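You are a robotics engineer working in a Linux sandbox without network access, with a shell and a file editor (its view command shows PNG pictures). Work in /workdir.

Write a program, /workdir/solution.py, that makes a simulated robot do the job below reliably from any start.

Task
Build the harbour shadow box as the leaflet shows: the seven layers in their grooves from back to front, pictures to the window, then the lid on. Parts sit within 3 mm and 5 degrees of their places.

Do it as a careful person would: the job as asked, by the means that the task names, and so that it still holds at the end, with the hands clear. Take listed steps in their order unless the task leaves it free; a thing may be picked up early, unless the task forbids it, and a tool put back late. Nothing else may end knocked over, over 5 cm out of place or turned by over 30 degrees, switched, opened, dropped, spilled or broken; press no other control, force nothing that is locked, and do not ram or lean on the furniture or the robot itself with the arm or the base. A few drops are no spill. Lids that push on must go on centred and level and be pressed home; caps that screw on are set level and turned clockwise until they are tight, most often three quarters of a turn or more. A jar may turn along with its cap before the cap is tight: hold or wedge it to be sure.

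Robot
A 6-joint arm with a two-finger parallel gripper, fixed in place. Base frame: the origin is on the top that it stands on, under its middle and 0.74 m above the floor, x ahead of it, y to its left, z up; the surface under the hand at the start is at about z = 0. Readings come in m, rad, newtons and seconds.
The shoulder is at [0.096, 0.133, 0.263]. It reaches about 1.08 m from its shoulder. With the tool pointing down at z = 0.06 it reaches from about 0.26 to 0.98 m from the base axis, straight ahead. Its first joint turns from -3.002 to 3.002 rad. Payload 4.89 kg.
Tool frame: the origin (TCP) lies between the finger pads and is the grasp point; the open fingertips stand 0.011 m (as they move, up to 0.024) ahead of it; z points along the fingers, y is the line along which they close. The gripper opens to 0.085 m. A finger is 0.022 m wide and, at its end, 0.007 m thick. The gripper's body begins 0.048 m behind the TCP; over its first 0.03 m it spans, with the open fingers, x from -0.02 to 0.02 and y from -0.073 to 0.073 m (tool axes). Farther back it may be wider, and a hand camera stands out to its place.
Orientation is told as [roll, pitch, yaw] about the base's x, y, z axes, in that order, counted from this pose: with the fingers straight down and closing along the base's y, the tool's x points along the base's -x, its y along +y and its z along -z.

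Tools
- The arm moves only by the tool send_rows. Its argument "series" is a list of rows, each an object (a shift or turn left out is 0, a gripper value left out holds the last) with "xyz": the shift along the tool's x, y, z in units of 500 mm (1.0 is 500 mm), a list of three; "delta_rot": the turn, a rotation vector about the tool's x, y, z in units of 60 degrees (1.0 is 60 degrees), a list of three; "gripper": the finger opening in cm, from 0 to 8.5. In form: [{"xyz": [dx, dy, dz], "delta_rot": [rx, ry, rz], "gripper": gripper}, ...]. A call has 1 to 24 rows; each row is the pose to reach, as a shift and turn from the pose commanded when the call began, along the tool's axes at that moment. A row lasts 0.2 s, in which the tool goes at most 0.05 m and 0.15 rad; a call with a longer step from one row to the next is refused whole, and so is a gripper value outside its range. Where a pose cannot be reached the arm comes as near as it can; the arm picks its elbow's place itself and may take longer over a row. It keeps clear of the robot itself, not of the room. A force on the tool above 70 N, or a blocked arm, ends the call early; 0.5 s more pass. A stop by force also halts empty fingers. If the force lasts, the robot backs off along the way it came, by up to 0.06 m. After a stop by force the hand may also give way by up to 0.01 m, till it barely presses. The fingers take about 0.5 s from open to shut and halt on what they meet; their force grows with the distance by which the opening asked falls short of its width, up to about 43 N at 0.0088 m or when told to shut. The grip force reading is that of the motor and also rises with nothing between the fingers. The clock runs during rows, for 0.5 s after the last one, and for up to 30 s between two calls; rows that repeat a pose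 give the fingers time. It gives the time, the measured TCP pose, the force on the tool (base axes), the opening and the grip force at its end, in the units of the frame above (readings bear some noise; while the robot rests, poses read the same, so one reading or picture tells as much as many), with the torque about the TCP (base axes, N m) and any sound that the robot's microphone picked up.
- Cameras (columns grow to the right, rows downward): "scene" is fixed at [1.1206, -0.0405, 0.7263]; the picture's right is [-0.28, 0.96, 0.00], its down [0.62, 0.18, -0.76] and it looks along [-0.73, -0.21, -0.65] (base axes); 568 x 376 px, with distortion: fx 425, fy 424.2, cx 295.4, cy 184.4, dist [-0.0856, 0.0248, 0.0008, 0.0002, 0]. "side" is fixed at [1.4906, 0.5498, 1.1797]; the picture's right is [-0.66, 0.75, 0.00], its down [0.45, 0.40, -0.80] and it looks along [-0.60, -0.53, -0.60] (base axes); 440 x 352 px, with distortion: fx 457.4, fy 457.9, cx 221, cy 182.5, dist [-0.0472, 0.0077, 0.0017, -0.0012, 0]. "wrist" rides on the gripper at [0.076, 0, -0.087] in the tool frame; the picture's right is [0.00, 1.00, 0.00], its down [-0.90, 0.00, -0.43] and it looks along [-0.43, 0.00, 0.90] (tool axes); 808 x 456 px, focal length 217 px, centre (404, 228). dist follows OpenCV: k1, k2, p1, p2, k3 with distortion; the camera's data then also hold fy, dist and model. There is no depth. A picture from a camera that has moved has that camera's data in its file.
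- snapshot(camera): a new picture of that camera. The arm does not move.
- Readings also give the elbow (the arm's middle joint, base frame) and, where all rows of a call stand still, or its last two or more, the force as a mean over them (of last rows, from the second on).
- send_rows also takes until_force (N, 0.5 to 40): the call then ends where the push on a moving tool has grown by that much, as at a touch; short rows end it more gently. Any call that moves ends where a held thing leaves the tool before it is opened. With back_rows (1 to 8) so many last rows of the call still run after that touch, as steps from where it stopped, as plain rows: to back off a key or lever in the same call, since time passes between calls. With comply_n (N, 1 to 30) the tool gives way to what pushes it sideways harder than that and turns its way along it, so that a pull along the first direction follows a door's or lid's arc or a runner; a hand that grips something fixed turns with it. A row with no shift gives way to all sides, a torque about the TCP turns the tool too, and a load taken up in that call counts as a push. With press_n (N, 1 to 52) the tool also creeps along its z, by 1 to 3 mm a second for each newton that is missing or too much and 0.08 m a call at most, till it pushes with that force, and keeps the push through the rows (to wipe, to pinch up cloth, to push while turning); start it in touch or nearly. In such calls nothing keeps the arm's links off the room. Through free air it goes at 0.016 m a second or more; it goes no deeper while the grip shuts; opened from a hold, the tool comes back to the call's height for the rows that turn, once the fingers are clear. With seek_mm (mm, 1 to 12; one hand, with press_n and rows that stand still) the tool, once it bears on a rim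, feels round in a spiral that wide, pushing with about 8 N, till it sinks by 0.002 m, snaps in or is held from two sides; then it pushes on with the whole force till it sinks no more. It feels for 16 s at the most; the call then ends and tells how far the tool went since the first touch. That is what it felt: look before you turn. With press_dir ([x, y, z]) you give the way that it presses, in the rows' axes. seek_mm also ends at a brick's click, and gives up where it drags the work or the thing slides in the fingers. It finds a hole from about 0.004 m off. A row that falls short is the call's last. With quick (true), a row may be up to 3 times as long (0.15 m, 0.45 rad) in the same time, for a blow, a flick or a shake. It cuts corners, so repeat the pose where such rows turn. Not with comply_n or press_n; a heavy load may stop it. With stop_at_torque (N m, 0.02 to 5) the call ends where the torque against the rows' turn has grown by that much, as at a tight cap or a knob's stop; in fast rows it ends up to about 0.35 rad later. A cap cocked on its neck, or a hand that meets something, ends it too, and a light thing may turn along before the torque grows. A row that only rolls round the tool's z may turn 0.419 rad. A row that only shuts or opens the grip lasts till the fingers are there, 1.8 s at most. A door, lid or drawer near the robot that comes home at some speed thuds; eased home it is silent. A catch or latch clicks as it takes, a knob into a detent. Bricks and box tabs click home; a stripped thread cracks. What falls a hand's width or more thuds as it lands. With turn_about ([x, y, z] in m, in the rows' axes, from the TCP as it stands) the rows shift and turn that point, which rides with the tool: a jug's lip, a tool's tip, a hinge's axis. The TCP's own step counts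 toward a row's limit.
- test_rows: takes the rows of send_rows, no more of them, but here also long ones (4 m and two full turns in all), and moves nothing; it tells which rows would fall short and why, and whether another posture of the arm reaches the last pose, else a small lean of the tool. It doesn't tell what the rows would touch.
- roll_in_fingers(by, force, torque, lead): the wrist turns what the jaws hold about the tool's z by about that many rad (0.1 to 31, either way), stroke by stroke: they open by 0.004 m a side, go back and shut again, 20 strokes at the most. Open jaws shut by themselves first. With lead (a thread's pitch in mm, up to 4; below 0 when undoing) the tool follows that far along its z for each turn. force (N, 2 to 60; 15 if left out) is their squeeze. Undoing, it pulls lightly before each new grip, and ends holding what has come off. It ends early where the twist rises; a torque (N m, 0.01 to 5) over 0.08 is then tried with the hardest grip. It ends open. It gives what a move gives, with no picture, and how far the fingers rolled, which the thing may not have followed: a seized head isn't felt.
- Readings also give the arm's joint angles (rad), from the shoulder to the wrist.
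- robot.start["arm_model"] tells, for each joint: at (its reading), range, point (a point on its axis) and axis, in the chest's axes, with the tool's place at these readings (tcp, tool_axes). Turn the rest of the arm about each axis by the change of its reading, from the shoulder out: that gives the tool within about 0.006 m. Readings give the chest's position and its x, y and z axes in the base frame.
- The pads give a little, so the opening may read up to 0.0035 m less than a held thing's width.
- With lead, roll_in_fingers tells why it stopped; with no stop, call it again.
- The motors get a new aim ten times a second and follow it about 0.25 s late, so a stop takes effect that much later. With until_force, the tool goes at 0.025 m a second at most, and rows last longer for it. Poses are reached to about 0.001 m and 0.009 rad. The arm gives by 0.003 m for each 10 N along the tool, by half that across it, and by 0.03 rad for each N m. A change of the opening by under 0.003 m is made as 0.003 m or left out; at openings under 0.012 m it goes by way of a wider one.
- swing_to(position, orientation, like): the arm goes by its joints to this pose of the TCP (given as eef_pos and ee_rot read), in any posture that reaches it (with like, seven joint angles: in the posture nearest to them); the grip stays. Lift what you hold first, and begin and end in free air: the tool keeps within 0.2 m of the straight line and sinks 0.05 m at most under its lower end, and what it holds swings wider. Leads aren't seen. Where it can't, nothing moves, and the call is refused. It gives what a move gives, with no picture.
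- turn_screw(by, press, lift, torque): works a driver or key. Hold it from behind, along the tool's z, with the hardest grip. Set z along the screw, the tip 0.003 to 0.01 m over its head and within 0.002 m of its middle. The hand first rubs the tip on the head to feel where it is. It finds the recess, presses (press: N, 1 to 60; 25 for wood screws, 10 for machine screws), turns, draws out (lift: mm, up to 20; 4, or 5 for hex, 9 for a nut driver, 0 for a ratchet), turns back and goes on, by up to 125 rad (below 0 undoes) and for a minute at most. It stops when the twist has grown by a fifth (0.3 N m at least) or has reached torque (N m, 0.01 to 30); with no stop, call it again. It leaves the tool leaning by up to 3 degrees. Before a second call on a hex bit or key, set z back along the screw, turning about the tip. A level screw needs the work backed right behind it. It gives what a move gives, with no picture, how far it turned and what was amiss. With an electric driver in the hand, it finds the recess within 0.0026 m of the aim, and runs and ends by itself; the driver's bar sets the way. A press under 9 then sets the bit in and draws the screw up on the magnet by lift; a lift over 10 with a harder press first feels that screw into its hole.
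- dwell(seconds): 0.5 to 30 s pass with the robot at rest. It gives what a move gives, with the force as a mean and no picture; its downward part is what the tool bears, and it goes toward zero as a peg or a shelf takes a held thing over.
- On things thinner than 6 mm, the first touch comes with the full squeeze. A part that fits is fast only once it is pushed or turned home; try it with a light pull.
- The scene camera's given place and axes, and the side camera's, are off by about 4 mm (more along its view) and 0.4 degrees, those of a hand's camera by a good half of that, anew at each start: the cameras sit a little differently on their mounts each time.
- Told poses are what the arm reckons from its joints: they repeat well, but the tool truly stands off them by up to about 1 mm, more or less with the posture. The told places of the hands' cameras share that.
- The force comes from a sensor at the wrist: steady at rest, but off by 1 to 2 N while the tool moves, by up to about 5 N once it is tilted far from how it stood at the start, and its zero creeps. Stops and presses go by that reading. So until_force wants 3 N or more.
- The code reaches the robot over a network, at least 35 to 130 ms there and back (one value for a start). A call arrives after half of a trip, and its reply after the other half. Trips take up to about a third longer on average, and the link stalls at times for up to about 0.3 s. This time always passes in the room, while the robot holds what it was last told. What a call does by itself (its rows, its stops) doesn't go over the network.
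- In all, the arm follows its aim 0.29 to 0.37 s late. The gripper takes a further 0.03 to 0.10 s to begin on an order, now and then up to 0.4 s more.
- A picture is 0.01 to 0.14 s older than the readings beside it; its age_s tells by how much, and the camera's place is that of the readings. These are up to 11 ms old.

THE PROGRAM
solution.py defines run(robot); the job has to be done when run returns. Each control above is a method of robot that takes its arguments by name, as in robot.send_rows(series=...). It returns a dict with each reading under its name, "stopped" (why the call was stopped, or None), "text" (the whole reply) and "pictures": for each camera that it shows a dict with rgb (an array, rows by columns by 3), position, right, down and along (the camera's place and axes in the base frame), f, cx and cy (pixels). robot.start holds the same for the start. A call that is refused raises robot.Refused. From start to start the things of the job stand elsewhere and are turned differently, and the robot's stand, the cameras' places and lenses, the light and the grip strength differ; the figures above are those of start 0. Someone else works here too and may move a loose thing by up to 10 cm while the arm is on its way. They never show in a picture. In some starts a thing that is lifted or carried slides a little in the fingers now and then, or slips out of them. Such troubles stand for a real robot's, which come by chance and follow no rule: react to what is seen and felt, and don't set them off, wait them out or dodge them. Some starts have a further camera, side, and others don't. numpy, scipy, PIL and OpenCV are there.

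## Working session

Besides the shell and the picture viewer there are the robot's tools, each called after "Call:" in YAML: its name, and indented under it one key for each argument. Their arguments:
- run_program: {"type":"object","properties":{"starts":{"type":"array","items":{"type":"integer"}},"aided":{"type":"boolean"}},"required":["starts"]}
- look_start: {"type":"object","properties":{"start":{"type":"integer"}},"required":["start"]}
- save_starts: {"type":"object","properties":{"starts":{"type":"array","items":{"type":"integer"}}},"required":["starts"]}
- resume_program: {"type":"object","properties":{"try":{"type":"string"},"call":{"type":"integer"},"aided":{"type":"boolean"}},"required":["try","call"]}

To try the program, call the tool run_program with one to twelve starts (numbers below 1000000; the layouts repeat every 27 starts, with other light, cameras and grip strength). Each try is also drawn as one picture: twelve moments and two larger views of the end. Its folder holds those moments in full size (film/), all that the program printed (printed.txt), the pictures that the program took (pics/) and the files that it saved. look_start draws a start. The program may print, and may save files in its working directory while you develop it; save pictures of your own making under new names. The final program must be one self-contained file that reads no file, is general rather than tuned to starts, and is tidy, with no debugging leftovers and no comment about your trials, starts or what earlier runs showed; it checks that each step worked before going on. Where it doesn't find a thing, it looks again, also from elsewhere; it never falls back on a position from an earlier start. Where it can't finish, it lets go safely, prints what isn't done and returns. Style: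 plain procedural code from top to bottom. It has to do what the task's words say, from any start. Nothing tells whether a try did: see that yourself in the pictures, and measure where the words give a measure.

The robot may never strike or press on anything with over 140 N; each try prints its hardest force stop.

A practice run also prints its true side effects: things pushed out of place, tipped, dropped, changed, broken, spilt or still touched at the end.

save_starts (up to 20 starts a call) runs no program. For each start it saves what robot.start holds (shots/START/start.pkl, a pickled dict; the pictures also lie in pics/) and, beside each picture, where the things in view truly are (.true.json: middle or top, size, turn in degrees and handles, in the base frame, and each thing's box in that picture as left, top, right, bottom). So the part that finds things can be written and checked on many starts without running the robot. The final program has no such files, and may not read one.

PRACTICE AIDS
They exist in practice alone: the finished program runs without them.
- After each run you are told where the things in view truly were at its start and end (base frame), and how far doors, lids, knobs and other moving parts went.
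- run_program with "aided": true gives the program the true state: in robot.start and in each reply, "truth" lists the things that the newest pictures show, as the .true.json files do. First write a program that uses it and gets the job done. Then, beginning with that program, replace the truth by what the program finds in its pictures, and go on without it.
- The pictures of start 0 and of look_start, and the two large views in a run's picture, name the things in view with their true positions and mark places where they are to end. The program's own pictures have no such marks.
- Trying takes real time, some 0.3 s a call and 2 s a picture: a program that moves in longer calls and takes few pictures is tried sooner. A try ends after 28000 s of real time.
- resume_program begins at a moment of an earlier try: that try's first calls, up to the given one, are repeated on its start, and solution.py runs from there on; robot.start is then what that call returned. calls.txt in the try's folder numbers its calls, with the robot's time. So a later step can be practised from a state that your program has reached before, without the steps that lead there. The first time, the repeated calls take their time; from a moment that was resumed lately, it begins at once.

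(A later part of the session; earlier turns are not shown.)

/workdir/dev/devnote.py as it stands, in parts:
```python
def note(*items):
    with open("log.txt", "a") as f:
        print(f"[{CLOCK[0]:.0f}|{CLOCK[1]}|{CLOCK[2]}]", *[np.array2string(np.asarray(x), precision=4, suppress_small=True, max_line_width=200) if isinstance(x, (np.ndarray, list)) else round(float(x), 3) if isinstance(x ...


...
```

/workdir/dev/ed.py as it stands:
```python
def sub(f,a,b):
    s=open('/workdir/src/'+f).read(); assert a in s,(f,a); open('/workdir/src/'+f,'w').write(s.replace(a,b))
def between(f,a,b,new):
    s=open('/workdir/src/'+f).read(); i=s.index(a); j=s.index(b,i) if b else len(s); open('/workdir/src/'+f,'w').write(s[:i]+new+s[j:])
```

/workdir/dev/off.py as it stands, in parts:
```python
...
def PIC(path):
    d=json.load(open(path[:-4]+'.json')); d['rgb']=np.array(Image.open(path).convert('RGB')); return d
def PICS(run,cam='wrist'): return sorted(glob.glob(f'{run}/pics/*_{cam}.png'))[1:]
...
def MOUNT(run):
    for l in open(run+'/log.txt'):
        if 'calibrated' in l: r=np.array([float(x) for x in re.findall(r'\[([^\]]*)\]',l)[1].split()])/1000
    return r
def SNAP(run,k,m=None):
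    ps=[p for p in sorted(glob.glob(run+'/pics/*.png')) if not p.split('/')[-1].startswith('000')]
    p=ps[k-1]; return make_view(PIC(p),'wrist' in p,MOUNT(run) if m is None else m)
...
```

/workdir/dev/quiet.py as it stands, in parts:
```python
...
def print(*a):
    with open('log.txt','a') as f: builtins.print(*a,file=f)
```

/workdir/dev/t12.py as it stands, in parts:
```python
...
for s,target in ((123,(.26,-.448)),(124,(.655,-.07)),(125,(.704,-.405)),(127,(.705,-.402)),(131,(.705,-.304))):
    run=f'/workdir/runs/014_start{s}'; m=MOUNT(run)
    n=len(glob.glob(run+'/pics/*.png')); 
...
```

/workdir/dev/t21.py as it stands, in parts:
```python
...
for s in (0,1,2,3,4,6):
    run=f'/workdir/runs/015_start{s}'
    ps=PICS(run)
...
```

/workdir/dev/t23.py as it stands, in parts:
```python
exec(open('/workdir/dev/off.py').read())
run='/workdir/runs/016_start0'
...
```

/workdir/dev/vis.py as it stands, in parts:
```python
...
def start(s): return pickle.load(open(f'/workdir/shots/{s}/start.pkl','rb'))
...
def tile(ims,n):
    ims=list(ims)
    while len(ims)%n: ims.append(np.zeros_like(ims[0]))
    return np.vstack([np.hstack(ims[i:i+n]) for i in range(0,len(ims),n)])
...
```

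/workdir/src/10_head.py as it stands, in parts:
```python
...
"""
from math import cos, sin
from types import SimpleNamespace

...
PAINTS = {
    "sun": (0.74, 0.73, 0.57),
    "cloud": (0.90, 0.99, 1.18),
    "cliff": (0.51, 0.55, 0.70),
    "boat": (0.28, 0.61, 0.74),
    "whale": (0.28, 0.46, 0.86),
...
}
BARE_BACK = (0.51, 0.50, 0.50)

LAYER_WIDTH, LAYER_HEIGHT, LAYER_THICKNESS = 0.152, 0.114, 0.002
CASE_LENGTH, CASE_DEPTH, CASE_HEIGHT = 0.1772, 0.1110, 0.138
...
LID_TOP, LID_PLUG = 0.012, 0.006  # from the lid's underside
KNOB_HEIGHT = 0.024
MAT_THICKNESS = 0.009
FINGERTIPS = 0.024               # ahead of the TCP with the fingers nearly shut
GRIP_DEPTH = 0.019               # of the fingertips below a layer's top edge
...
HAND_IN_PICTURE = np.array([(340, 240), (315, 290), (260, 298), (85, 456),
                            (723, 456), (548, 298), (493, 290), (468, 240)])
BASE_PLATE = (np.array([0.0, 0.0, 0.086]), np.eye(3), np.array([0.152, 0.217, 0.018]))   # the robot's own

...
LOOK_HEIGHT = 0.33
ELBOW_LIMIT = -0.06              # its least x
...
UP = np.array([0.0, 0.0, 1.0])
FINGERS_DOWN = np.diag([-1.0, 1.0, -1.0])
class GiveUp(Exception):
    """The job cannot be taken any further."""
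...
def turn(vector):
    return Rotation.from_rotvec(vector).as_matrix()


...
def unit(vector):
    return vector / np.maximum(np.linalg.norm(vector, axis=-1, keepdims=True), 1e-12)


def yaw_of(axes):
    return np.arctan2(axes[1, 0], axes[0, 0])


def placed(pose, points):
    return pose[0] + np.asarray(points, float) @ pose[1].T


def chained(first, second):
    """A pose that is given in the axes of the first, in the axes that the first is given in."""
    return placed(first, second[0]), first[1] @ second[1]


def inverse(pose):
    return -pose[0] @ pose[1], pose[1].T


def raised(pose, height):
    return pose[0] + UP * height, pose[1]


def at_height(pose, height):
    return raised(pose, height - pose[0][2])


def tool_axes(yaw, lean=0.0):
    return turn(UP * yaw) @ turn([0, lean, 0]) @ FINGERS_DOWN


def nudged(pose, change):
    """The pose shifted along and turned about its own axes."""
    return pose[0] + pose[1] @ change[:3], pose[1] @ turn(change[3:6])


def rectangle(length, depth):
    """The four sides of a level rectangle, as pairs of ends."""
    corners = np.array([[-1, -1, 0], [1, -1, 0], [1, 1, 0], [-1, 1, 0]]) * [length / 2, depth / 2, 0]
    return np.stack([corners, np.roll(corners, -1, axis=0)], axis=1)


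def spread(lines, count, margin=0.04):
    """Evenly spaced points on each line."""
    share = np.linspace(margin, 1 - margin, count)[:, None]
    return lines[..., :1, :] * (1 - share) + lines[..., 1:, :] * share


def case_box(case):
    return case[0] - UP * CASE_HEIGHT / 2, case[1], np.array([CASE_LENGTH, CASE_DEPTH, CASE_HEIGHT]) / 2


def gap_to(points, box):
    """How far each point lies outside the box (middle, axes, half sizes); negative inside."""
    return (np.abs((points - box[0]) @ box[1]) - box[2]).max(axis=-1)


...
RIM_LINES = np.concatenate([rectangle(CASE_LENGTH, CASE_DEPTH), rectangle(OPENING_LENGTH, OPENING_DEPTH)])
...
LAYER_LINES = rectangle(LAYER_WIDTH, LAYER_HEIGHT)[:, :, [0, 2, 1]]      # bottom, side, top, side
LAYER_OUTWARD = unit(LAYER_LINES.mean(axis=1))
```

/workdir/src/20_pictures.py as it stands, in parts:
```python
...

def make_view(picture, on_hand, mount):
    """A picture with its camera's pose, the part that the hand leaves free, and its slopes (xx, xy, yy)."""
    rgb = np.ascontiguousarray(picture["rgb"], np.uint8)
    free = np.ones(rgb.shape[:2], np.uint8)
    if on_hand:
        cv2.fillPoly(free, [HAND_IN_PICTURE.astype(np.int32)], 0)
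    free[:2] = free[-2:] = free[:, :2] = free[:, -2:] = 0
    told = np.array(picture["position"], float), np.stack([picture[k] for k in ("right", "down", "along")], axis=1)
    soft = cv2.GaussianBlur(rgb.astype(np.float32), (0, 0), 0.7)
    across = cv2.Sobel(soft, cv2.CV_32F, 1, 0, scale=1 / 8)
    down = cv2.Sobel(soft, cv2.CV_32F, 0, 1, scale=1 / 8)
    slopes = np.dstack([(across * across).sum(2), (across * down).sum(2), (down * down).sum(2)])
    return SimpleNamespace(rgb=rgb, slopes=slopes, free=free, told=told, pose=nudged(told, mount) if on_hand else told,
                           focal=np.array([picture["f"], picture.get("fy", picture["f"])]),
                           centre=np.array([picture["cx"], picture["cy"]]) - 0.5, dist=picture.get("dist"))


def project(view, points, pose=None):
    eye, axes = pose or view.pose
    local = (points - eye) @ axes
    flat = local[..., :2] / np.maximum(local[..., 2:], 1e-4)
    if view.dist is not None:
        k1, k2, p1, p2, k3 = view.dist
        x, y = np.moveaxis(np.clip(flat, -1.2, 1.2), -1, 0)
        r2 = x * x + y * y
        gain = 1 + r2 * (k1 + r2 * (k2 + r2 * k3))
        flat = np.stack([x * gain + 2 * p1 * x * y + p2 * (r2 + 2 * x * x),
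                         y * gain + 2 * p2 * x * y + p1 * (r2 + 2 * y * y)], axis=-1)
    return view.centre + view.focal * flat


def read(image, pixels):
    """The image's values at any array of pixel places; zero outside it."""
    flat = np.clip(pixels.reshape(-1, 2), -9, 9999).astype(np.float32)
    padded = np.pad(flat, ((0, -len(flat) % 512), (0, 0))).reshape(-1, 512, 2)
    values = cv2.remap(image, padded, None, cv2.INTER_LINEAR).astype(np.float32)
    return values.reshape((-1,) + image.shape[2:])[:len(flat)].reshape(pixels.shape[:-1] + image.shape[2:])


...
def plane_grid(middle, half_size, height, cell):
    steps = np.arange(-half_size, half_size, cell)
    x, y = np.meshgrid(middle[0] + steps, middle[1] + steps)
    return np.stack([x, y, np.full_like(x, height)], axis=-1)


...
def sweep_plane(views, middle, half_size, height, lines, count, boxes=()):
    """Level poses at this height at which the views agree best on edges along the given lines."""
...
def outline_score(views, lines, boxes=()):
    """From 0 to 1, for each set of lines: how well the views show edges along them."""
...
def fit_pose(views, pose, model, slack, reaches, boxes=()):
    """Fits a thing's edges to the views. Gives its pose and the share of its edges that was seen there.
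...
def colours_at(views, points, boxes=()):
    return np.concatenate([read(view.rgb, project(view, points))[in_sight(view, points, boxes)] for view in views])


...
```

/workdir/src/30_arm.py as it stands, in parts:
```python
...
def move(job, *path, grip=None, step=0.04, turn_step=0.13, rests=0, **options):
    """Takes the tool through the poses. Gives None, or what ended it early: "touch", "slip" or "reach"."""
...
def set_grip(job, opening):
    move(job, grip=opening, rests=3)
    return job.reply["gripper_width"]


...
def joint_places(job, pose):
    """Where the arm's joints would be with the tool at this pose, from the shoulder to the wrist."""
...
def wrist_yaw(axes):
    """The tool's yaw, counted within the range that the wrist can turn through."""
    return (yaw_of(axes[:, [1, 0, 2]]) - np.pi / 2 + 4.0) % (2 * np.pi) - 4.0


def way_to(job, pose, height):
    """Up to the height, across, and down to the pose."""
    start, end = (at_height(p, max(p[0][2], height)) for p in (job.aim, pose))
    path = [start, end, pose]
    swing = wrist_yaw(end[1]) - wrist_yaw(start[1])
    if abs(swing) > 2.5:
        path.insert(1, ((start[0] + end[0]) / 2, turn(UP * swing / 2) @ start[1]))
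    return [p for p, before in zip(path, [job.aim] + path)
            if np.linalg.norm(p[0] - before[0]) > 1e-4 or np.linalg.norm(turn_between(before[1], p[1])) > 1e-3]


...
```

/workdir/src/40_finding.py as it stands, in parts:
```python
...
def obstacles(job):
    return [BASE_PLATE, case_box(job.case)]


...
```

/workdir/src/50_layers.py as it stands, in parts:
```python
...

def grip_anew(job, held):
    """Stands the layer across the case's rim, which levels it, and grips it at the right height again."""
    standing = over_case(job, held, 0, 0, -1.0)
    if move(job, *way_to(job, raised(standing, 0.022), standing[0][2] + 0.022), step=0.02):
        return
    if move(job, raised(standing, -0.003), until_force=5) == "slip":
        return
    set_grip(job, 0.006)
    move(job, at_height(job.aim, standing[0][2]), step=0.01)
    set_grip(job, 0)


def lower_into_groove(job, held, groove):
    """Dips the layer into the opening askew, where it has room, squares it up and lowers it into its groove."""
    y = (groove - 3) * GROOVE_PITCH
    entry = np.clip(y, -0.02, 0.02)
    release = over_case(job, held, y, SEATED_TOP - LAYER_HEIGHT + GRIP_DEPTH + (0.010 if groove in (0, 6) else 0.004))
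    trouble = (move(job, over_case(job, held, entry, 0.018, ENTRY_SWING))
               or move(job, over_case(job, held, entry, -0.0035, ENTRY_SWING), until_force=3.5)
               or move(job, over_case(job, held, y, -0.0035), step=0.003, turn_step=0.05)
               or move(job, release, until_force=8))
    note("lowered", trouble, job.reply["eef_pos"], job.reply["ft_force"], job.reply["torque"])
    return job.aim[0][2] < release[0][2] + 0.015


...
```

View /workdir/v/a.png

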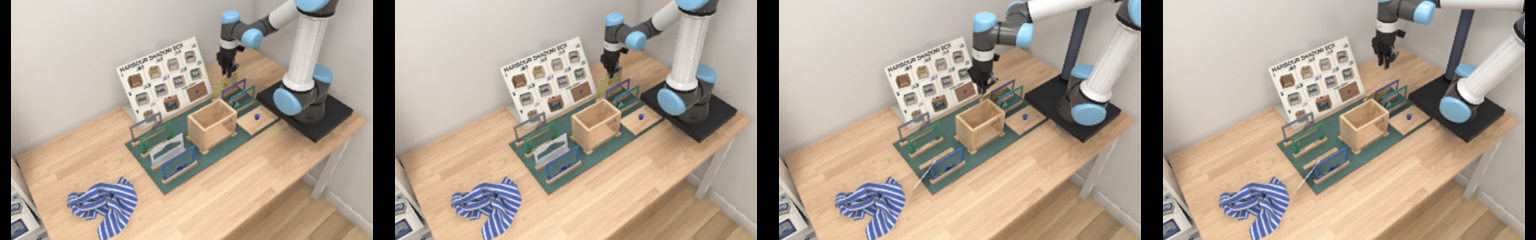

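```bash
cd /workdir; cp -r src src_v1; python3 - <<'E'
import sys; sys.path.insert(0,'dev')
from ed import *
between('20_pictures.py','def make_view','def project','''def slopes_of(image):
    """The products xx, xy and yy of the image's slopes, summed over its colours."""
    soft = cv2.GaussianBlur(image.astype(np.float32), (0, 0), 0.7)
    across = cv2.Sobel(soft, cv2.CV_32F, 1, 0, scale=1 / 8)
    down = cv2.Sobel(soft, cv2.CV_32F, 0, 1, scale=1 / 8)
    return np.dstack([(across * across).sum(2), (across * down).sum(2), (down * down).sum(2)])


def make_view(picture, on_hand, mount):
    """A picture with its camera's pose, its slopes and the part of it that the hand leaves free."""
    rgb = np.ascontiguousarray(picture["rgb"], np.uint8)
    free = np.ones(rgb.shape[:2], np.uint8)
    if on_hand:
        cv2.fillPoly(free, [HAND_IN_PICTURE.astype(np.int32)], 0)
    free[:2] = free[-2:] = free[:, :2] = free[:, -2:] = 0
    told = np.array(picture["position"], float), np.stack([picture[k] for k in ("right", "down", "along")], axis=1)
    return SimpleNamespace(rgb=rgb, slopes=slopes_of(rgb), free=free, told=told,
                           pose=nudged(told, mount) if on_hand else told,
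                           focal=np.array([picture["f"], picture.get("fy", picture["f"])]),
                           centre=np.array([picture["cx"], picture["cy"]]) - 0.5, dist=picture.get("dist"))


def news_in(view, earlier):
    """The view with only those edges that an earlier picture from the same place lacks."""
    gain = np.median(view.rgb[::8, ::8] / (earlier[::8, ::8] + 0.5), axis=(0, 1))
    change = slopes_of(view.rgb - gain * earlier)
    new = cv2.blur(change[..., ::2].sum(2) - 0.5 * view.slopes[..., ::2].sum(2), (3, 3)) > 0
    return SimpleNamespace(**{**vars(view), "slopes": view.slopes * new[..., None]})


''')
sub('10_head.py','''    return (np.abs((points - box[0]) @ box[1]) - box[2]).max(axis=-1)
''','''    beyond = np.abs((points - box[0]) @ box[1]) - box[2]
    return np.linalg.norm(np.maximum(beyond, 0), axis=-1) + np.minimum(beyond.max(axis=-1), 0)
''')
E
cat > src/45_fallen_finding.py <<'E'


def layers_on_edge(edge):
    """Poses of the layers that would have this level line as one of their edges, above the table."""
    poses = []
    for quarter, depth in ((0, LAYER_HEIGHT), (np.pi / 2, LAYER_WIDTH)):
        for axes in edge[1] @ turn(np.outer(np.arange(0, 2 * np.pi, 0.08), [1, 0, 0])):
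            poses += [(placed((edge[0], axes), [slide, 0, depth / 2]), axes @ turn([0, quarter, 0]))
                      for slide in (-0.016, -0.008, 0, 0.008, 0.016) if edge[0][2] + depth * axes[2, 2] > -0.01]
    return poses


def find_fallen_layer(job, name, views, middle, half_size):
    """The pose of a layer that lies or leans anyhow within this square, or None."""
    boxes = obstacles(job)
    guesses = []
    for height in np.arange(0.002, 0.17, 0.0115):
        for edge in sweep_plane(views, middle, half_size, height, rectangle(LAYER_WIDTH, 0)[:1], 3, boxes):
            poses = layers_on_edge(edge)
            scores = outline_score(views, np.array([placed(pose, LAYER_LINES) for pose in poses]), boxes)
            guesses.append((scores.max(), poses[scores.argmax()]))
    fits = [fit_pose(views, pose, layer_model, [0.006] * 3 + [0.08] * 3, (6, 4, 2.5, 1.5), boxes)
            for _, pose in sorted(guesses, key=lambda guess: -guess[0])[:10]]
    return sorted(fits, key=lambda fit: -fit[1])
E
cat > dev/cases.py <<'E'
exec(open('/workdir/dev/off.py').read())
def nums(l): return [np.array(x.split(),float) for x in re.findall(r'\[([-\d\.e\s]+)\]',l)]
def JOB(run):
    job=SimpleNamespace(mount=MOUNT(run),todo=[*PAINTS,'lid'])
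    for l in open(run+'/log.txt'):
        if 'calibrated' in l: job.case=(nums(l)[1],turn(UP*float(l.split()[-2])))
        if 'window' in l and not hasattr(job,'k'): job.k=int(l.split(']')[0].split('|')[2]); job.mat=((nums(l)[0],np.eye(3)),nums(l)[1])
    if job.case[1][0,0]<0: job.case=(job.case[0],job.case[1]@turn(UP*np.pi))
    job.first=[SNAP(run,k) for k in range(job.k-8,job.k+1)]
    job.wood=np.median(colours_at(job.first,placed(job.case,spread(RIM_LINES[:4]+RIM_LINES[4:],20)/2)),axis=0)
    return job
CASES=[]
for s in range(10):
    run=f'/workdir/runs/015_start{s}'
    for l in open(run+'/log.txt'):
        if 'TRUE' in l:
            t=eval(l[l.index('{'):]); CASES.append((run,t['name'].split()[0],np.array(t['centre']),t['yaw'],t['tilt'],slice(-9,None)))
for s,n,c,y,t in ((123,'sun',(0.26,-0.448,0.033),-152,10),(124,'whale',(0.655,-0.07,0.014),180,192),(125,'kelp',(0.704,-0.405,0.026),180,0),(127,'cliff',(0.705,-0.402,0.026),180,180),(131,'kelp',(0.705,-0.304,0.026),180,0)):
    CASES.append((f'/workdir/runs/014_start{s}',n,np.array(c),y,t,slice(-27,-18)))
E
cat > dev/t24.py <<'E'
exec(open('/workdir/dev/cases.py').read())
for run,name,c,yaw,tilt,sl in CASES[int(sys.argv[1])::int(sys.argv[2])]:
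    job=JOB(run)
    after=[make_view(PIC(p),True,job.mount) for p in PICS(run)[sl]]
    d=max(np.linalg.norm(a.told[0]-b.told[0]) for a,b in zip(after,job.first))
    views=[news_in(a,b.rgb) for a,b in zip(after,job.first)]
    if len(sys.argv)>3:
        cv2.imwrite('/workdir/v/a.png',tile([np.clip(np.sqrt(v.slopes[:330,130:680,::2].sum(2))*8,0,255).astype(np.uint8) for v in views[3:6]],3))
    t=time.time()
    fits=find_fallen_layer(job,name,views,c+[0.03,-0.04,0],0.2)
    print(run[-9:],name,tilt,'d %.1f'%(d*1000),'t %.0f'%(time.time()-t),[(int(np.linalg.norm(p[0]-c)*1000),round(float(s),2)) for p,s in fits[:7]],round(np.degrees(np.arccos(abs(fits[0][0][1][2,1])))),flush=True)
E
export OMP_NUM_THREADS=1 OPENBLAS_NUM_THREADS=1; (python3 dev/t24.py 0 2 > /tmp/o0 2>&1 &  python3 dev/t24.py 1 2 > /tmp/o1 2>&1; wait); cat /tmp/o0 /tmp/o1
```

```text
Traceback (most recent call last):
  File "/workdir/dev/t24.py", line 10, in <module>
    fits=find_fallen_layer(job,name,views,c+[0.03,-0.04,0],0.2)
  File "src", line 750, in find_fallen_layer
  File "src", line 240, in sweep_plane
  File "src", line 193, in read
cv2.error: OpenCV(4.12.0) /io/opencv/modules/imgproc/src/imgwarp.cpp:1703: error: (-215:Assertion failed) !_map1.empty() in function 'remap'

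15_start0 cloud 43 d 101.5 t 20 [(1, 0.93), (1, 0.92), (1, 0.92), (1, 0.92), (0, 0.91), (4, 0.78), (16, 0.69)] 39
15_start1 cloud 43 d 90.7 t 20 [(1, 0.93), (1, 0.93), (2, 0.91), (2, 0.91), (2, 0.91), (9, 0.72), (18, 0.65)] 39
Traceback (most recent call last):
  File "/workdir/dev/t24.py", line 10, in <module>
    fits=find_fallen_layer(job,name,views,c+[0.03,-0.04,0],0.2)
  File "src", line 750, in find_fallen_layer
  File "src", line 240, in sweep_plane
  File "src", line 193, in read
cv2.error: OpenCV(4.12.0) /io/opencv/modules/imgproc/src/imgwarp.cpp:1703: error: (-215:Assertion failed) !_map1.empty() in function 'remap'
```

```bash
cd /workdir; python3 - <<'E'
import sys; sys.path.insert(0,'dev')
from ed import *
sub('20_pictures.py','(0, -len(flat) % 512)','(0, 512 - len(flat) % 512)')
E
sed -i 's/views=\[news_in(a,b.rgb) for a,b in zip(after,job.first)\]/views=after/' dev/t24.py
export OMP_NUM_THREADS=1 OPENBLAS_NUM_THREADS=1; (python3 dev/t24.py 0 2 > /tmp/o0 2>&1 &  python3 dev/t24.py 1 2 > /tmp/o1 2>&1; wait); cat /tmp/o0 /tmp/o1
```

```text
15_start0 sun 125 d 101.5 t 18 [(199, 0.8), (199, 0.8), (177, 0.67), (179, 0.65), (185, 0.64), (187, 0.64), (162, 0.63)] 2
15_start1 sun 105 d 90.7 t 20 [(128, 1.0), (159, 0.94), (160, 0.94), (145, 0.92), (154, 0.88), (310, 0.75), (112, 0.72)] 45
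15_start2 sun 105 d 90.1 t 20 [(280, 0.91), (252, 0.9), (240, 0.9), (237, 0.9), (261, 0.88), (266, 0.88), (235, 0.86)] 89
15_start3 sun 38 d 95.7 t 20 [(169, 0.73), (193, 0.7), (197, 0.69), (199, 0.68), (204, 0.67), (198, 0.67), (200, 0.66)] 89
15_start4 sun 29 d 95.0 t 21 [(177, 0.82), (187, 0.8), (240, 0.72), (164, 0.71), (217, 0.7), (235, 0.69), (215, 0.68)] 85
15_start5 sun 125 d 91.0 t 21 [(199, 0.9), (199, 0.89), (197, 0.68), (197, 0.67), (212, 0.66), (208, 0.66), (214, 0.66)] 2
15_start6 sun 180 d 201.2 t 21 [(192, 0.71), (232, 0.68), (175, 0.63), (213, 0.62), (228, 0.59), (271, 0.57), (240, 0.55)] 87
15_start7 sun 180 d 85.4 t 20 [(233, 0.85), (189, 0.82), (264, 0.76), (265, 0.75), (250, 0.75), (249, 0.75), (251, 0.74)] 90
15_start8 sun 180 d 80.8 t 21 [(176, 0.71), (205, 0.6), (211, 0.59), (236, 0.58), (229, 0.58), (281, 0.56), (259, 0.55)] 87
15_start9 sun 180 d 104.1 t 21 [(165, 0.79), (232, 0.78), (224, 0.78), (225, 0.78), (227, 0.76), (195, 0.75), (191, 0.74)] 87
_start123 sun 10 d 100.6 t 21 [(180, 0.68), (155, 0.68), (226, 0.67), (203, 0.65), (208, 0.64), (212, 0.63), (213, 0.62)] 87
_start125 kelp 0 d 100.5 t 21 [(144, 0.91), (157, 0.9), (138, 0.89), (138, 0.89), (139, 0.88), (137, 0.88), (118, 0.85)] 69
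_start131 kelp 0 d 44.3 t 22 [(160, 0.91), (146, 0.9), (147, 0.9), (171, 0.89), (139, 0.88), (139, 0.88), (140, 0.88)] 70
15_start0 cloud 43 d 101.5 t 20 [(1, 0.92), (1, 0.89), (1, 0.88), (7, 0.82), (95, 0.82), (101, 0.77), (83, 0.77)] 39
15_start1 cloud 43 d 90.7 t 20 [(1, 0.95), (2, 0.94), (2, 0.93), (2, 0.93), (6, 0.85), (85, 0.79), (98, 0.75)] 39
15_start2 cloud 115 d 90.1 t 18 [(106, 0.78), (108, 0.76), (159, 0.64), (152, 0.64), (144, 0.62), (161, 0.61), (144, 0.6)] 70
15_start3 cloud 137 d 95.7 t 21 [(105, 0.89), (105, 0.88), (95, 0.88), (95, 0.87), (105, 0.87), (104, 0.87), (104, 0.86)] 70
15_start4 cloud 43 d 95.0 t 22 [(2, 0.91), (2, 0.89), (2, 0.86), (2, 0.86), (8, 0.81), (84, 0.77), (98, 0.77)] 39
15_start5 cloud 43 d 91.0 t 23 [(1, 0.94), (1, 0.94), (1, 0.94), (1, 0.94), (6, 0.85), (97, 0.73), (246, 0.72)] 39
15_start6 cloud 103 d 201.2 t 21 [(2, 0.89), (108, 0.82), (107, 0.8), (154, 0.8), (130, 0.76), (145, 0.74), (149, 0.71)] 77
15_start7 cloud 0 d 85.4 t 21 [(1, 0.97), (1, 0.97), (1, 0.97), (1, 0.97), (2, 0.94), (85, 0.84), (89, 0.82)] 2
15_start8 cloud 180 d 80.8 t 22 [(1, 0.86), (1, 0.86), (1, 0.86), (102, 0.86), (112, 0.84), (112, 0.83), (112, 0.83)] 1
15_start9 cloud 0 d 104.1 t 22 [(0, 0.95), (0, 0.94), (107, 0.86), (106, 0.85), (106, 0.85), (105, 0.84), (103, 0.81)] 1
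_start124 whale 192 d 89.6 t 21 [(13, 0.86), (187, 0.84), (169, 0.84), (187, 0.84), (178, 0.84), (187, 0.84), (187, 0.84)] 11
_start127 cliff 180 d 420.3 t 22 [(144, 0.87), (143, 0.87), (143, 0.87), (155, 0.84), (155, 0.83), (134, 0.81), (116, 0.78)] 70
```

```bash
cd /workdir; python3 - <<'E'
import sys; sys.path.insert(0,'dev')
from ed import *
sub('30_arm.py','''    return (yaw_of(axes[:, [1, 0, 2]]) - np.pi / 2 + 4.0) % (2 * np.pi) - 4.0
''','''    turned = axes @ FINGERS_DOWN
    return (np.arctan2(turned[1, 0] - turned[0, 1], turned[0, 0] + turned[1, 1]) + 4.0) % (2 * np.pi) - 4.0
''')
sub('30_arm.py','''turn(UP * swing / 2) @ start[1]))''','''tool_axes(wrist_yaw(start[1]) + swing / 2)))''')
sub('10_head.py','''BASE_PLATE = ''','''# The hand with its fingers ajar, in the tool's axes: points on the fingers, and balls (x, y, z, radius) for the rest.
AJAR = 0.02
FINGER_POINTS = np.array([(x, side * y, z) for side in (1, -1) for x in (-0.011, 0, 0.011)
                          for y, z in ((0.01, 0.024), (0.017, 0.024), (0.018, 0.018), (0.019, 0.012), (0.021, 0.004))])
HAND_BALLS = np.array([(x, side * y, z, radius) for side in (1, -1) for x in (-0.005, 0.005)
                       for y, z, radius in ((0.031, -0.012, 0.012), (0.041, -0.036, 0.014), (0.051, -0.062, 0.016))]
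                      + [(0, 0, -z, 0.04) for z in (0.09, 0.125, 0.16, 0.2, 0.25)]
                      + [(0, 0, -0.04, 0.021), (-0.038, 0, -0.088, 0.022), (0.055, 0, -0.11, 0.01), (0.083, 0, -0.097, 0.022)])
BASE_PLATE = ''')
sub('10_head.py','''BARE_BACK = ''','''# Where a frame's bar has an opening beside it that takes a finger: the bar's middle (along the width, up).
SIDE_BARS = ((0.0705, 0.028), (-0.0705, 0.028))
TOP_BAR = ((-0.006, 0.0495),)
BARS = {"sun": (), "cloud": ((0.0705, 0.0105), (-0.0705, 0.0075)) + TOP_BAR, "cliff": SIDE_BARS[:1] + TOP_BAR}
BARE_BACK = ''')
E
cat > src/55_fallen.py <<'E'


# ---------------------------------------------------------------- layers that have fallen

def surroundings(job, name):
    """Boxes for all that the hand has to keep off while it takes up the named layer."""
    mat, half = job.mat
    boxes = [(-UP, np.eye(3), np.array([3, 3, 1])), (mat[0] * [1, 1, 0], mat[1], np.array([*half + 0.005, MAT_THICKNESS])),
             BASE_PLATE, case_box(job.case), *job.fixtures]
    boxes += [(*layer, np.array([LAYER_WIDTH, LAYER_THICKNESS, LAYER_HEIGHT]) / 2)
              for other, layer in job.layers.items() if other != name and other in job.todo]
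    if job.lid:
        boxes += [(*raised(job.lid, -LID_TOP / 2), np.array([CASE_LENGTH, CASE_DEPTH, LID_TOP]) / 2),
                  (*job.lid, np.array([0.012, 0.012, KNOB_HEIGHT]))]
    return boxes


def gaps_to(points, boxes):
    return np.min([gap_to(points, box) for box in boxes], axis=0)


def hand_room(tools, boxes):
    """The least gaps that the fingers and the rest of the hand have to the boxes, over these poses of the tool."""
    gaps = gaps_to(np.array([placed(tool, np.vstack([FINGER_POINTS, HAND_BALLS[:, :3]])) for tool in tools]), boxes)
    return gaps[:, :len(FINGER_POINTS)].min(), (gaps[:, len(FINGER_POINTS):] - HAND_BALLS[:, 3]).min()


def tool_at(tips, closing, pointing):
    return tips - FINGERTIPS * pointing, np.stack([np.cross(closing, pointing), closing, pointing], axis=1)


def bar_grips(name, layer):
    """Grips on a frame's bar by its two cut edges, one finger dipping into the opening."""
    upper = np.array([0, np.sign(layer[1][2, 1]), 0])
    for (x, z), lean, dip, flip in product(BARS.get(name, SIDE_BARS + TOP_BAR), np.radians(np.arange(-56, 57, 8)),
                                           (0.007, 0.002), (1, -1)):
        if dip > 0.005 or abs(lean) < 0.15:
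            closing = flip * np.eye(3)[0 if abs(x) > 0.05 else 2]
            pointing = turn(closing * lean) @ -upper
            lowest = np.sign(lean) * np.cross(closing, pointing) * np.sign(np.cross(closing, pointing) @ -upper * lean)
            slope = abs(np.tan(lean)) + 1e-6
            wetted = min(dip / slope, 0.022 / cos(lean) - dip * slope) + dip * slope
            corner = np.array([x, 0, z]) + upper * (LAYER_THICKNESS / 2 - dip) \
                + unit(lowest - upper * (lowest @ upper)) * (wetted / 2 - dip * slope)
            held = tool_at(corner - 0.011 * lowest, closing, pointing)
            grasp = chained(layer, held)
            yield SimpleNamespace(by_bar=True, held=held, path=[grasp], finger_room=0.001 if dip > 0.005 else -0.001,
                                  cost=1.0 + 0.4 * abs(lean) + 0.3 * (dip < 0.005), place=(x, z))


def face_grips(layer):
    """Grips on the faces at the top edge or a side edge. The lower finger slips under the edge at a tilt;
    the path then raises that edge about the opposite one until the layer lies along the fingers."""
    upper = np.array([0, np.sign(layer[1][2, 1]), 0])
    for line, outward in zip(LAYER_LINES[1:], LAYER_OUTWARD[1:]):
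        middle, along = line.mean(axis=0), np.cross(upper, outward)
        for spot, tilt, slant, overlap, flip in product(spread(line, 9, 0.14), np.radians(np.arange(0, 51, 10)),
                                                        np.radians(np.arange(-45, 46, 15)), (0.013, 0.008), (1, -1)):
            pointing = turn(upper * slant) @ -outward
            if pointing[2] > 0.01:
                continue
            held = tool_at(spot + pointing * overlap, flip * upper, pointing)
            tilted = turn(-along * tilt)
            path = [chained(layer, (turn(-along * tilt * share) @ (spot + middle) - middle
                                    + tilted @ (held[0] - spot + upper * 0.006 * (1 - share)), tilted @ held[1]))
                    for share in (0, 0.33, 0.67, 1)]
            yield SimpleNamespace(by_bar=False, held=held, path=path, finger_room=0.001, place=tuple(np.sign(outward)),
                                  cost=1.5 * (outward[2] < 0.5) + 0.8 * tilt + 0.6 * abs(slant) + 0.3 * (overlap < 0.01)
                                  + 4 * np.linalg.norm(spot - middle) + 0.1 * (held[1][0, 0] > 0))


def outward_case(job):
    """The case's pose, turned if need be so that its length points away from the robot."""
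    return job.case[0], job.case[1] @ turn(UP * np.pi * (job.case[1][0, 0] < 0))


def flat_on_rim(job, held):
    """The tool's pose that lays a layer held by a bar across the case's rim, its top edge jutting over the far end."""
    upper = -np.sign(held[1][1, 2])
    axes = np.array([[0, 0, 1], [upper, 0, 0], [0, upper, 0]], float)
    aside = -0.009 * np.sign(placed(held, UP * FINGERTIPS)[0]) * (abs(held[1][0, 1]) > 0.5)
    place = np.array([CASE_LENGTH / 2 + 0.032 - LAYER_HEIGHT / 2, -aside * upper, LAYER_THICKNESS / 2])
    return chained(chained(outward_case(job), (place, axes)), held)


def upright_on_rim(job, held):
    """The tool's pose that stands a layer held by its faces across the rim's far corner."""
    tips = placed(held, UP * FINGERTIPS)
    backward = tips[0] < 0 if abs(held[1][0, 2]) > 0.6 else held[1][1, 1] < 0
    return chained(chained(outward_case(job), (np.array([0.035, 0.03, LAYER_HEIGHT / 2]), turn(UP * (np.pi * backward - 0.4)))), held)


def backed(tool, distance):
    return tool[0] - distance * tool[1][:, 2], tool[1]


def plan_grip(job, name, layer, failed):
    """The easiest grip that the arm can reach with the hand clear of everything."""
    boxes = surroundings(job, name)
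    own = (*layer, np.array([LAYER_WIDTH, LAYER_THICKNESS, LAYER_HEIGHT]) / 2)
    grips = []
    for grip in (*bar_grips(name, layer), *face_grips(layer)):
        grasp = grip.path[0]
        if grasp[1][2, 2] > -0.35 or not -3.6 < wrist_yaw(grasp[1]) < 1.85:
            continue
        grip.start = backed(grasp, 0.04)
        fingers, hand = hand_room([raised(grip.start, height) for height in (0.09, 0.06, 0.03, 0)]
                                  + [backed(grasp, back) for back in (0.02, 0.01, 0)], boxes)
        if fingers > grip.finger_room and hand > 0.002:
            grip.rest = flat_on_rim(job, grip.held) if grip.by_bar else upright_on_rim(job, grip.held)
            hand = min(hand, hand_room([grasp], [own])[1], hand_room([grip.path[-1], grip.rest], boxes)[1])
            grip.cost += 60 * max(0.012 - hand, 0) + 60 * max(0.004 - fingers, 0) + 0.6 * failed.count(grip.place)
            grip.room = fingers, hand
            grips += [grip] * int(hand > 0.002)
    for grip in sorted(grips, key=lambda grip: grip.cost)[:150]:
        tools = (raised(grip.start, 0.12), grip.path[0], raised(grip.path[-1], 0.15), grip.rest)
        arms = np.array([joint_places(job, tool) for tool in tools])
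        if (arms[:, 3, 0].min() > ELBOW_LIMIT and gaps_to(arms[:, 4:6], boxes).min() > 0.075
                and in_reach(job, *way_to(job, grip.start, LOOK_HEIGHT), *tools[1:3])):
            note("RECOVER grip", len(grips), grip.by_bar, grip.place, grip.cost, np.array(grip.room) * 1000, placed(grip.held, UP * FINGERTIPS), grip.held[1][:, 2], grip.path[0][1][:, 2], wrist_yaw(grip.path[0][1]))
            return grip
    raise GiveUp(f"the {name} layer lies where the hand cannot get at it")


def way_clear(job, name, tool, held):
    """The short shift after which a held layer can be lifted straight up with the least brushing against things."""
    boxes = surroundings(job, name)
    outline = placed(chained(tool, inverse(held)), spread(LAYER_LINES, 30, 0).reshape(-1, 3))
    shifts = np.concatenate([plane_grid((0, 0), 0.048, lift, 0.008).reshape(-1, 3) for lift in (0.006, 0.02)])

    def brushing(shift):
        steps = [shift * share for share in np.linspace(0.2, 1, 5)] + [shift + UP * lift for lift in np.arange(0.01, 0.13, 0.01)]
        gaps = gaps_to(outline + np.array(steps)[:, None], boxes).min(axis=1)
        hand = hand_room([(tool[0] + step, tool[1]) for step in steps[::2]], boxes)[1]
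        return np.maximum(0.006 - gaps, 0).sum() + 10 * max(0.004 - hand, 0) + 0.1 * np.linalg.norm(shift)

    return min(shifts, key=brushing)


def take_up(job, name, grip):
    """Takes a fallen layer with this grip and brings it over the case's rim."""
    if move(job, *way_to(job, grip.start, LOOK_HEIGHT), grip=AJAR, step=0.03, turn_step=0.1):
        return False
    trouble = move(job, backed(grip.path[0], -0.002 * (grip.finger_room < 0)), until_force=3.5)
    short = (grip.path[0][0] - job.aim[0]) @ job.aim[1][:, 2]
    note("RECOVER at grasp", trouble, short * 1000, job.reply["ft_force"])
    if short > 0.006:
        return False
    if grip.by_bar:
        grip.held = backed(grip.held, short)
    width = set_grip(job, 0)
    note("RECOVER shut", width, job.reply["ft_force"], job.reply["torque"])
    if width < 0.001 or move(job, *grip.path[1:], step=0.008, rests=1):
        return False
    note("RECOVER raised", job.reply["gripper_width"], job.reply["ft_force"], job.reply["torque"])
    clear = job.aim[0] + way_clear(job, name, job.aim, grip.held), job.aim[1]
    note("RECOVER clear", (clear[0] - job.aim[0]) * 1000)
    if move(job, clear, raised(clear, 0.03), step=0.01):
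        return False
    return not move(job, *way_to(job, raised(grip.rest, 0.035), 0.36), step=0.03, turn_step=0.1) and job.reply["gripper_width"] > 0.001


def lay_on_rim(job, grip):
    rest = flat_on_rim(job, grip.held)
    trouble = move(job, raised(rest, -0.004), until_force=3.5)
    note("RECOVER laid", trouble, (job.aim[0] - rest[0]) * 1000, job.reply["ft_force"], job.reply["torque"])
    set_grip(job, AJAR)
    move(job, backed(job.aim, 0.03), step=0.015)
    return chained(rest, inverse(grip.held))


def grip_anew(job, held):
    """Stands the layer on the case's rim, which levels it, and slides the loosened fingers to the middle of its top edge.

    Gives the tool's new pose in the layer's axes.
    """
    rest = upright_on_rim(job, held)
    layer = chained(rest, inverse(held))
    closing = np.array([0, np.sign(held[1][1, 1]), 0])
    goal = tool_at(UP * (LAYER_HEIGHT / 2 - GRIP_DEPTH), closing, -UP)
    if (move(job, *way_to(job, raised(rest, 0.03), rest[0][2] + 0.03), step=0.02)
            or move(job, raised(rest, -0.004), until_force=5) == "slip"):
        return goal
    note("RECOVER stood", (job.aim[0] - rest[0]) * 1000, job.reply["ft_force"], job.reply["torque"])
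    set_grip(job, 0.006)
    x, _, z = placed(held, UP * FINGERTIPS)
    corner = tool_at(np.array([np.sign(x) * (LAYER_WIDTH / 2 - 0.015), 0, LAYER_HEIGHT / 2 - 0.015]), closing, unit(-UP - [np.sign(x), 0, 0]))
    path = [held, corner, goal] if LAYER_WIDTH / 2 - abs(x) < LAYER_HEIGHT / 2 - z else [goal]
    move(job, *(chained(layer, tool) for tool in path), step=0.01, turn_step=0.08)
    set_grip(job, 0)
    return goal
E
python3 - <<'E'
import sys; sys.path.insert(0,'/workdir/dev')
from ed import *
sub('10_head.py','from math import cos, sin\n','from itertools import product\nfrom math import cos, sin\n')
between('50_layers.py','def grip_anew','def lower_into_groove','')
E
cat > dev/t25.py <<'E'
exec(open('/workdir/dev/cases.py').read())
import vis
def TP(c,yaw,tilt):
    R=turn(UP*np.radians(yaw))@turn([np.radians(tilt),0,0])
    return np.array(c,float),np.stack([-R[:,0],R[:,2],R[:,1]],1)
def in_reach(job,*p): return True
def PLANJOB(run,name):
    job=JOB(run); job.robot=SimpleNamespace(start=vis.start(0)); job.aim=(np.array([.5,-.2,.33]),FINGERS_DOWN)
    M=job.case[0]-[0,.04,0]; M[2]=0.066; job.mat=((np.array([M[0],M[1],0.009]),np.eye(3)),np.array([.325,.155]))
    job.layers={n:(M+[x,y,0],np.eye(3)) for n,x,y in (('sun',-.225,-.131),('surf',-.225,-.069),('boat',-.225,-.006),('cliff',.225,-.126),('kelp',.225,-.046),('cloud',.225,.034),('whale',.225,.114))}
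    job.fixtures=[(*at_height(p,0.017),np.array([.083,.008,.008])) for p in job.layers.values()]
    job.lid=(np.array([M[0]-.225,M[1]+.095,0.021]),np.eye(3))
    job.todo=job.todo[job.todo.index(name):]
    a=turn([np.radians(30),0,0]); foot=np.array([M[0],M[1]-0.172,0.005])
    job.fixtures.append((foot+a@[0,-0.1,0.15],a,np.array([.21,.1,.15])))
    return job
if __name__=='__main__':
  for run,name,c,yaw,tilt,sl in CASES:
    job=PLANJOB(run,name); t=time.time()
    print(run[-9:],name,tilt,end='')
    try: plan_grip(job,name,TP(c,yaw,tilt),[])
    except GiveUp as e: print(e)
  print(time.time()-t)
E
python3 dev/t25.py | sed 's/RECOVER grip//; s/np.float64//g'
```

```text
15_start0 sun 125     1608 False ((0.0), (0.0), (1.0)) 0.279 [ 4.49 12.94] [0.   0.   0.04] [ 0.  0. -1.] [ 0.   -0.26 -0.97] 0.0
15_start0 cloud 43     846 False ((0.0), (0.0), (1.0)) 0.859 [1.77 9.22] [0.   0.   0.04] [ 0.  0. -1.] [-0.    0.12 -0.99] 0.0
15_start1 sun 105     386 False ((0.0), (0.0), (1.0)) 0.0 [12.46 12.83] [0.   0.   0.04] [ 0.  0. -1.] [ 0.02 -0.26 -0.97] 0.07
15_start1 cloud 43     858 False ((0.0), (0.0), (1.0)) 0.823 [2.37 9.23] [0.   0.   0.04] [ 0.  0. -1.] [-0.    0.12 -0.99] 0.0
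15_start2 sun 105     1115 False ((0.0), (0.0), (1.0)) 0.177 [ 3.78 13.4 ] [0.04 0.   0.04] [ 0.  0. -1.] [ 0.01 -0.26 -0.97] 0.052
15_start2 cloud 115     1794 False ((0.0), (0.0), (1.0)) 0.0 [20.9  21.24] [0.   0.   0.04] [ 0.  0. -1.] [-0.14  0.4  -0.91] -2.793
15_start3 sun 38     725 False ((0.0), (0.0), (1.0)) 0.321 [42.35 19.84] [-0.04  0.    0.04] [ 0.26  0.   -0.97] [ 0.26  0.76 -0.59] -0.128
15_start3 cloud 137     803 False ((0.0), (0.0), (1.0)) 0.566 [ 2.81 10.74] [0.   0.   0.04] [ 0.  0. -1.] [ 0.   -0.29 -0.96] 0.0
15_start4 sun 29     609 False ((0.0), (0.0), (1.0)) 0.321 [42.15 19.84] [-0.04  0.    0.04] [ 0.26  0.   -0.97] [ 0.26  0.84 -0.47] -0.155
15_start4 cloud 43     953 False ((0.0), (0.0), (1.0)) 0.696 [ 1.21 10.17] [0.   0.   0.04] [ 0.  0. -1.] [-0.    0.29 -0.96] 0.0
15_start5 sun 125     1568 False ((0.0), (0.0), (1.0)) 0.279 [ 4.09 12.88] [0.   0.   0.04] [ 0.  0. -1.] [ 0.   -0.26 -0.97] 0.0
15_start5 cloud 43     885 False ((0.0), (0.0), (1.0)) 0.835 [2.17 9.22] [0.   0.   0.04] [ 0.  0. -1.] [-0.    0.12 -0.99] 0.0
15_start6 sun 180     31 False ((-1.0), (0.0), (0.0)) 2.604 [ 3.8 11.8] [-0.07  0.    0.02] [1. 0. 0.] [ 0.64 -0.01 -0.77] -1.588
15_start6 cloud 103     1237 False ((0.0), (0.0), (1.0)) 0.109 [13.77 21.24] [-0.03  0.    0.04] [ 0.  0. -1.] [-0.08  0.21 -0.97] -2.758
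15_start7 sun 180     35 False ((-1.0), (0.0), (0.0)) 2.595 [ 3.8  11.96] [-0.07  0.    0.02] [1. 0. 0.] [ 0.64  0.   -0.77] -1.571
15_start7 cloud 0     86 True (0.0705, 0.0105) 1.356 [ 4.17 14.23] [0.07 0.   0.01] [ 0.   -0.99  0.14] [ 0.   -0.14 -0.99] 1.588
15_start8 sun 180     32 False ((-1.0), (0.0), (0.0)) 2.595 [ 3.8  11.96] [-0.07  0.    0.02] [1. 0. 0.] [ 0.64  0.   -0.77] -1.571
15_start8 cloud 180     32 True (0.0705, 0.0105) 1.056 [11.   12.81] [0.07 0.   0.01] [0.   0.99 0.14] [-0.    0.14 -0.99] -1.571
15_start9 sun 180     33 False ((-1.0), (0.0), (0.0)) 2.611 [ 3.8  11.68] [-0.07  0.    0.02] [1. 0. 0.] [ 0.64  0.   -0.77] -1.571
15_start9 cloud 0     23 True (0.0705, 0.0105) 1.019 [ 9.5  11.68] [ 0.07 -0.01  0.01] [ 0. -1.  0.] [ 0.  0. -1.] 1.571
_start123 sun 10     262 False ((0.0), (0.0), (1.0)) 1.103 [14.67  9.77] [-0.05  0.    0.05] [ 0.71  0.   -0.71] [ 0.34  0.87 -0.35] 0.019
_start124 whale 192     54 True (0.0705, 0.028) 1.112 [ 4.27 17.26] [0.07 0.   0.03] [0.   0.96 0.28] [ 0.    0.07 -1.  ] 1.571
_start125 kelp 0     185 False ((0.0), (0.0), (1.0)) 1.05 [4.62 9.12] [0.06 0.   0.04] [ 0.  0. -1.] [ 0.    0.77 -0.64] -3.142
_start127 cliff 180     44 True (0.0705, 0.028) 1.112 [11.   17.26] [0.07 0.   0.03] [0.   0.96 0.28] [ 0.    0.28 -0.96] -1.571
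_start131 kelp 0     169 False ((0.0), (0.0), (1.0)) 1.115 [3.12 8.92] [0.06 0.   0.04] [ 0.  0. -1.] [ 0.    0.77 -0.64] -3.142
1.3515307903289795
```

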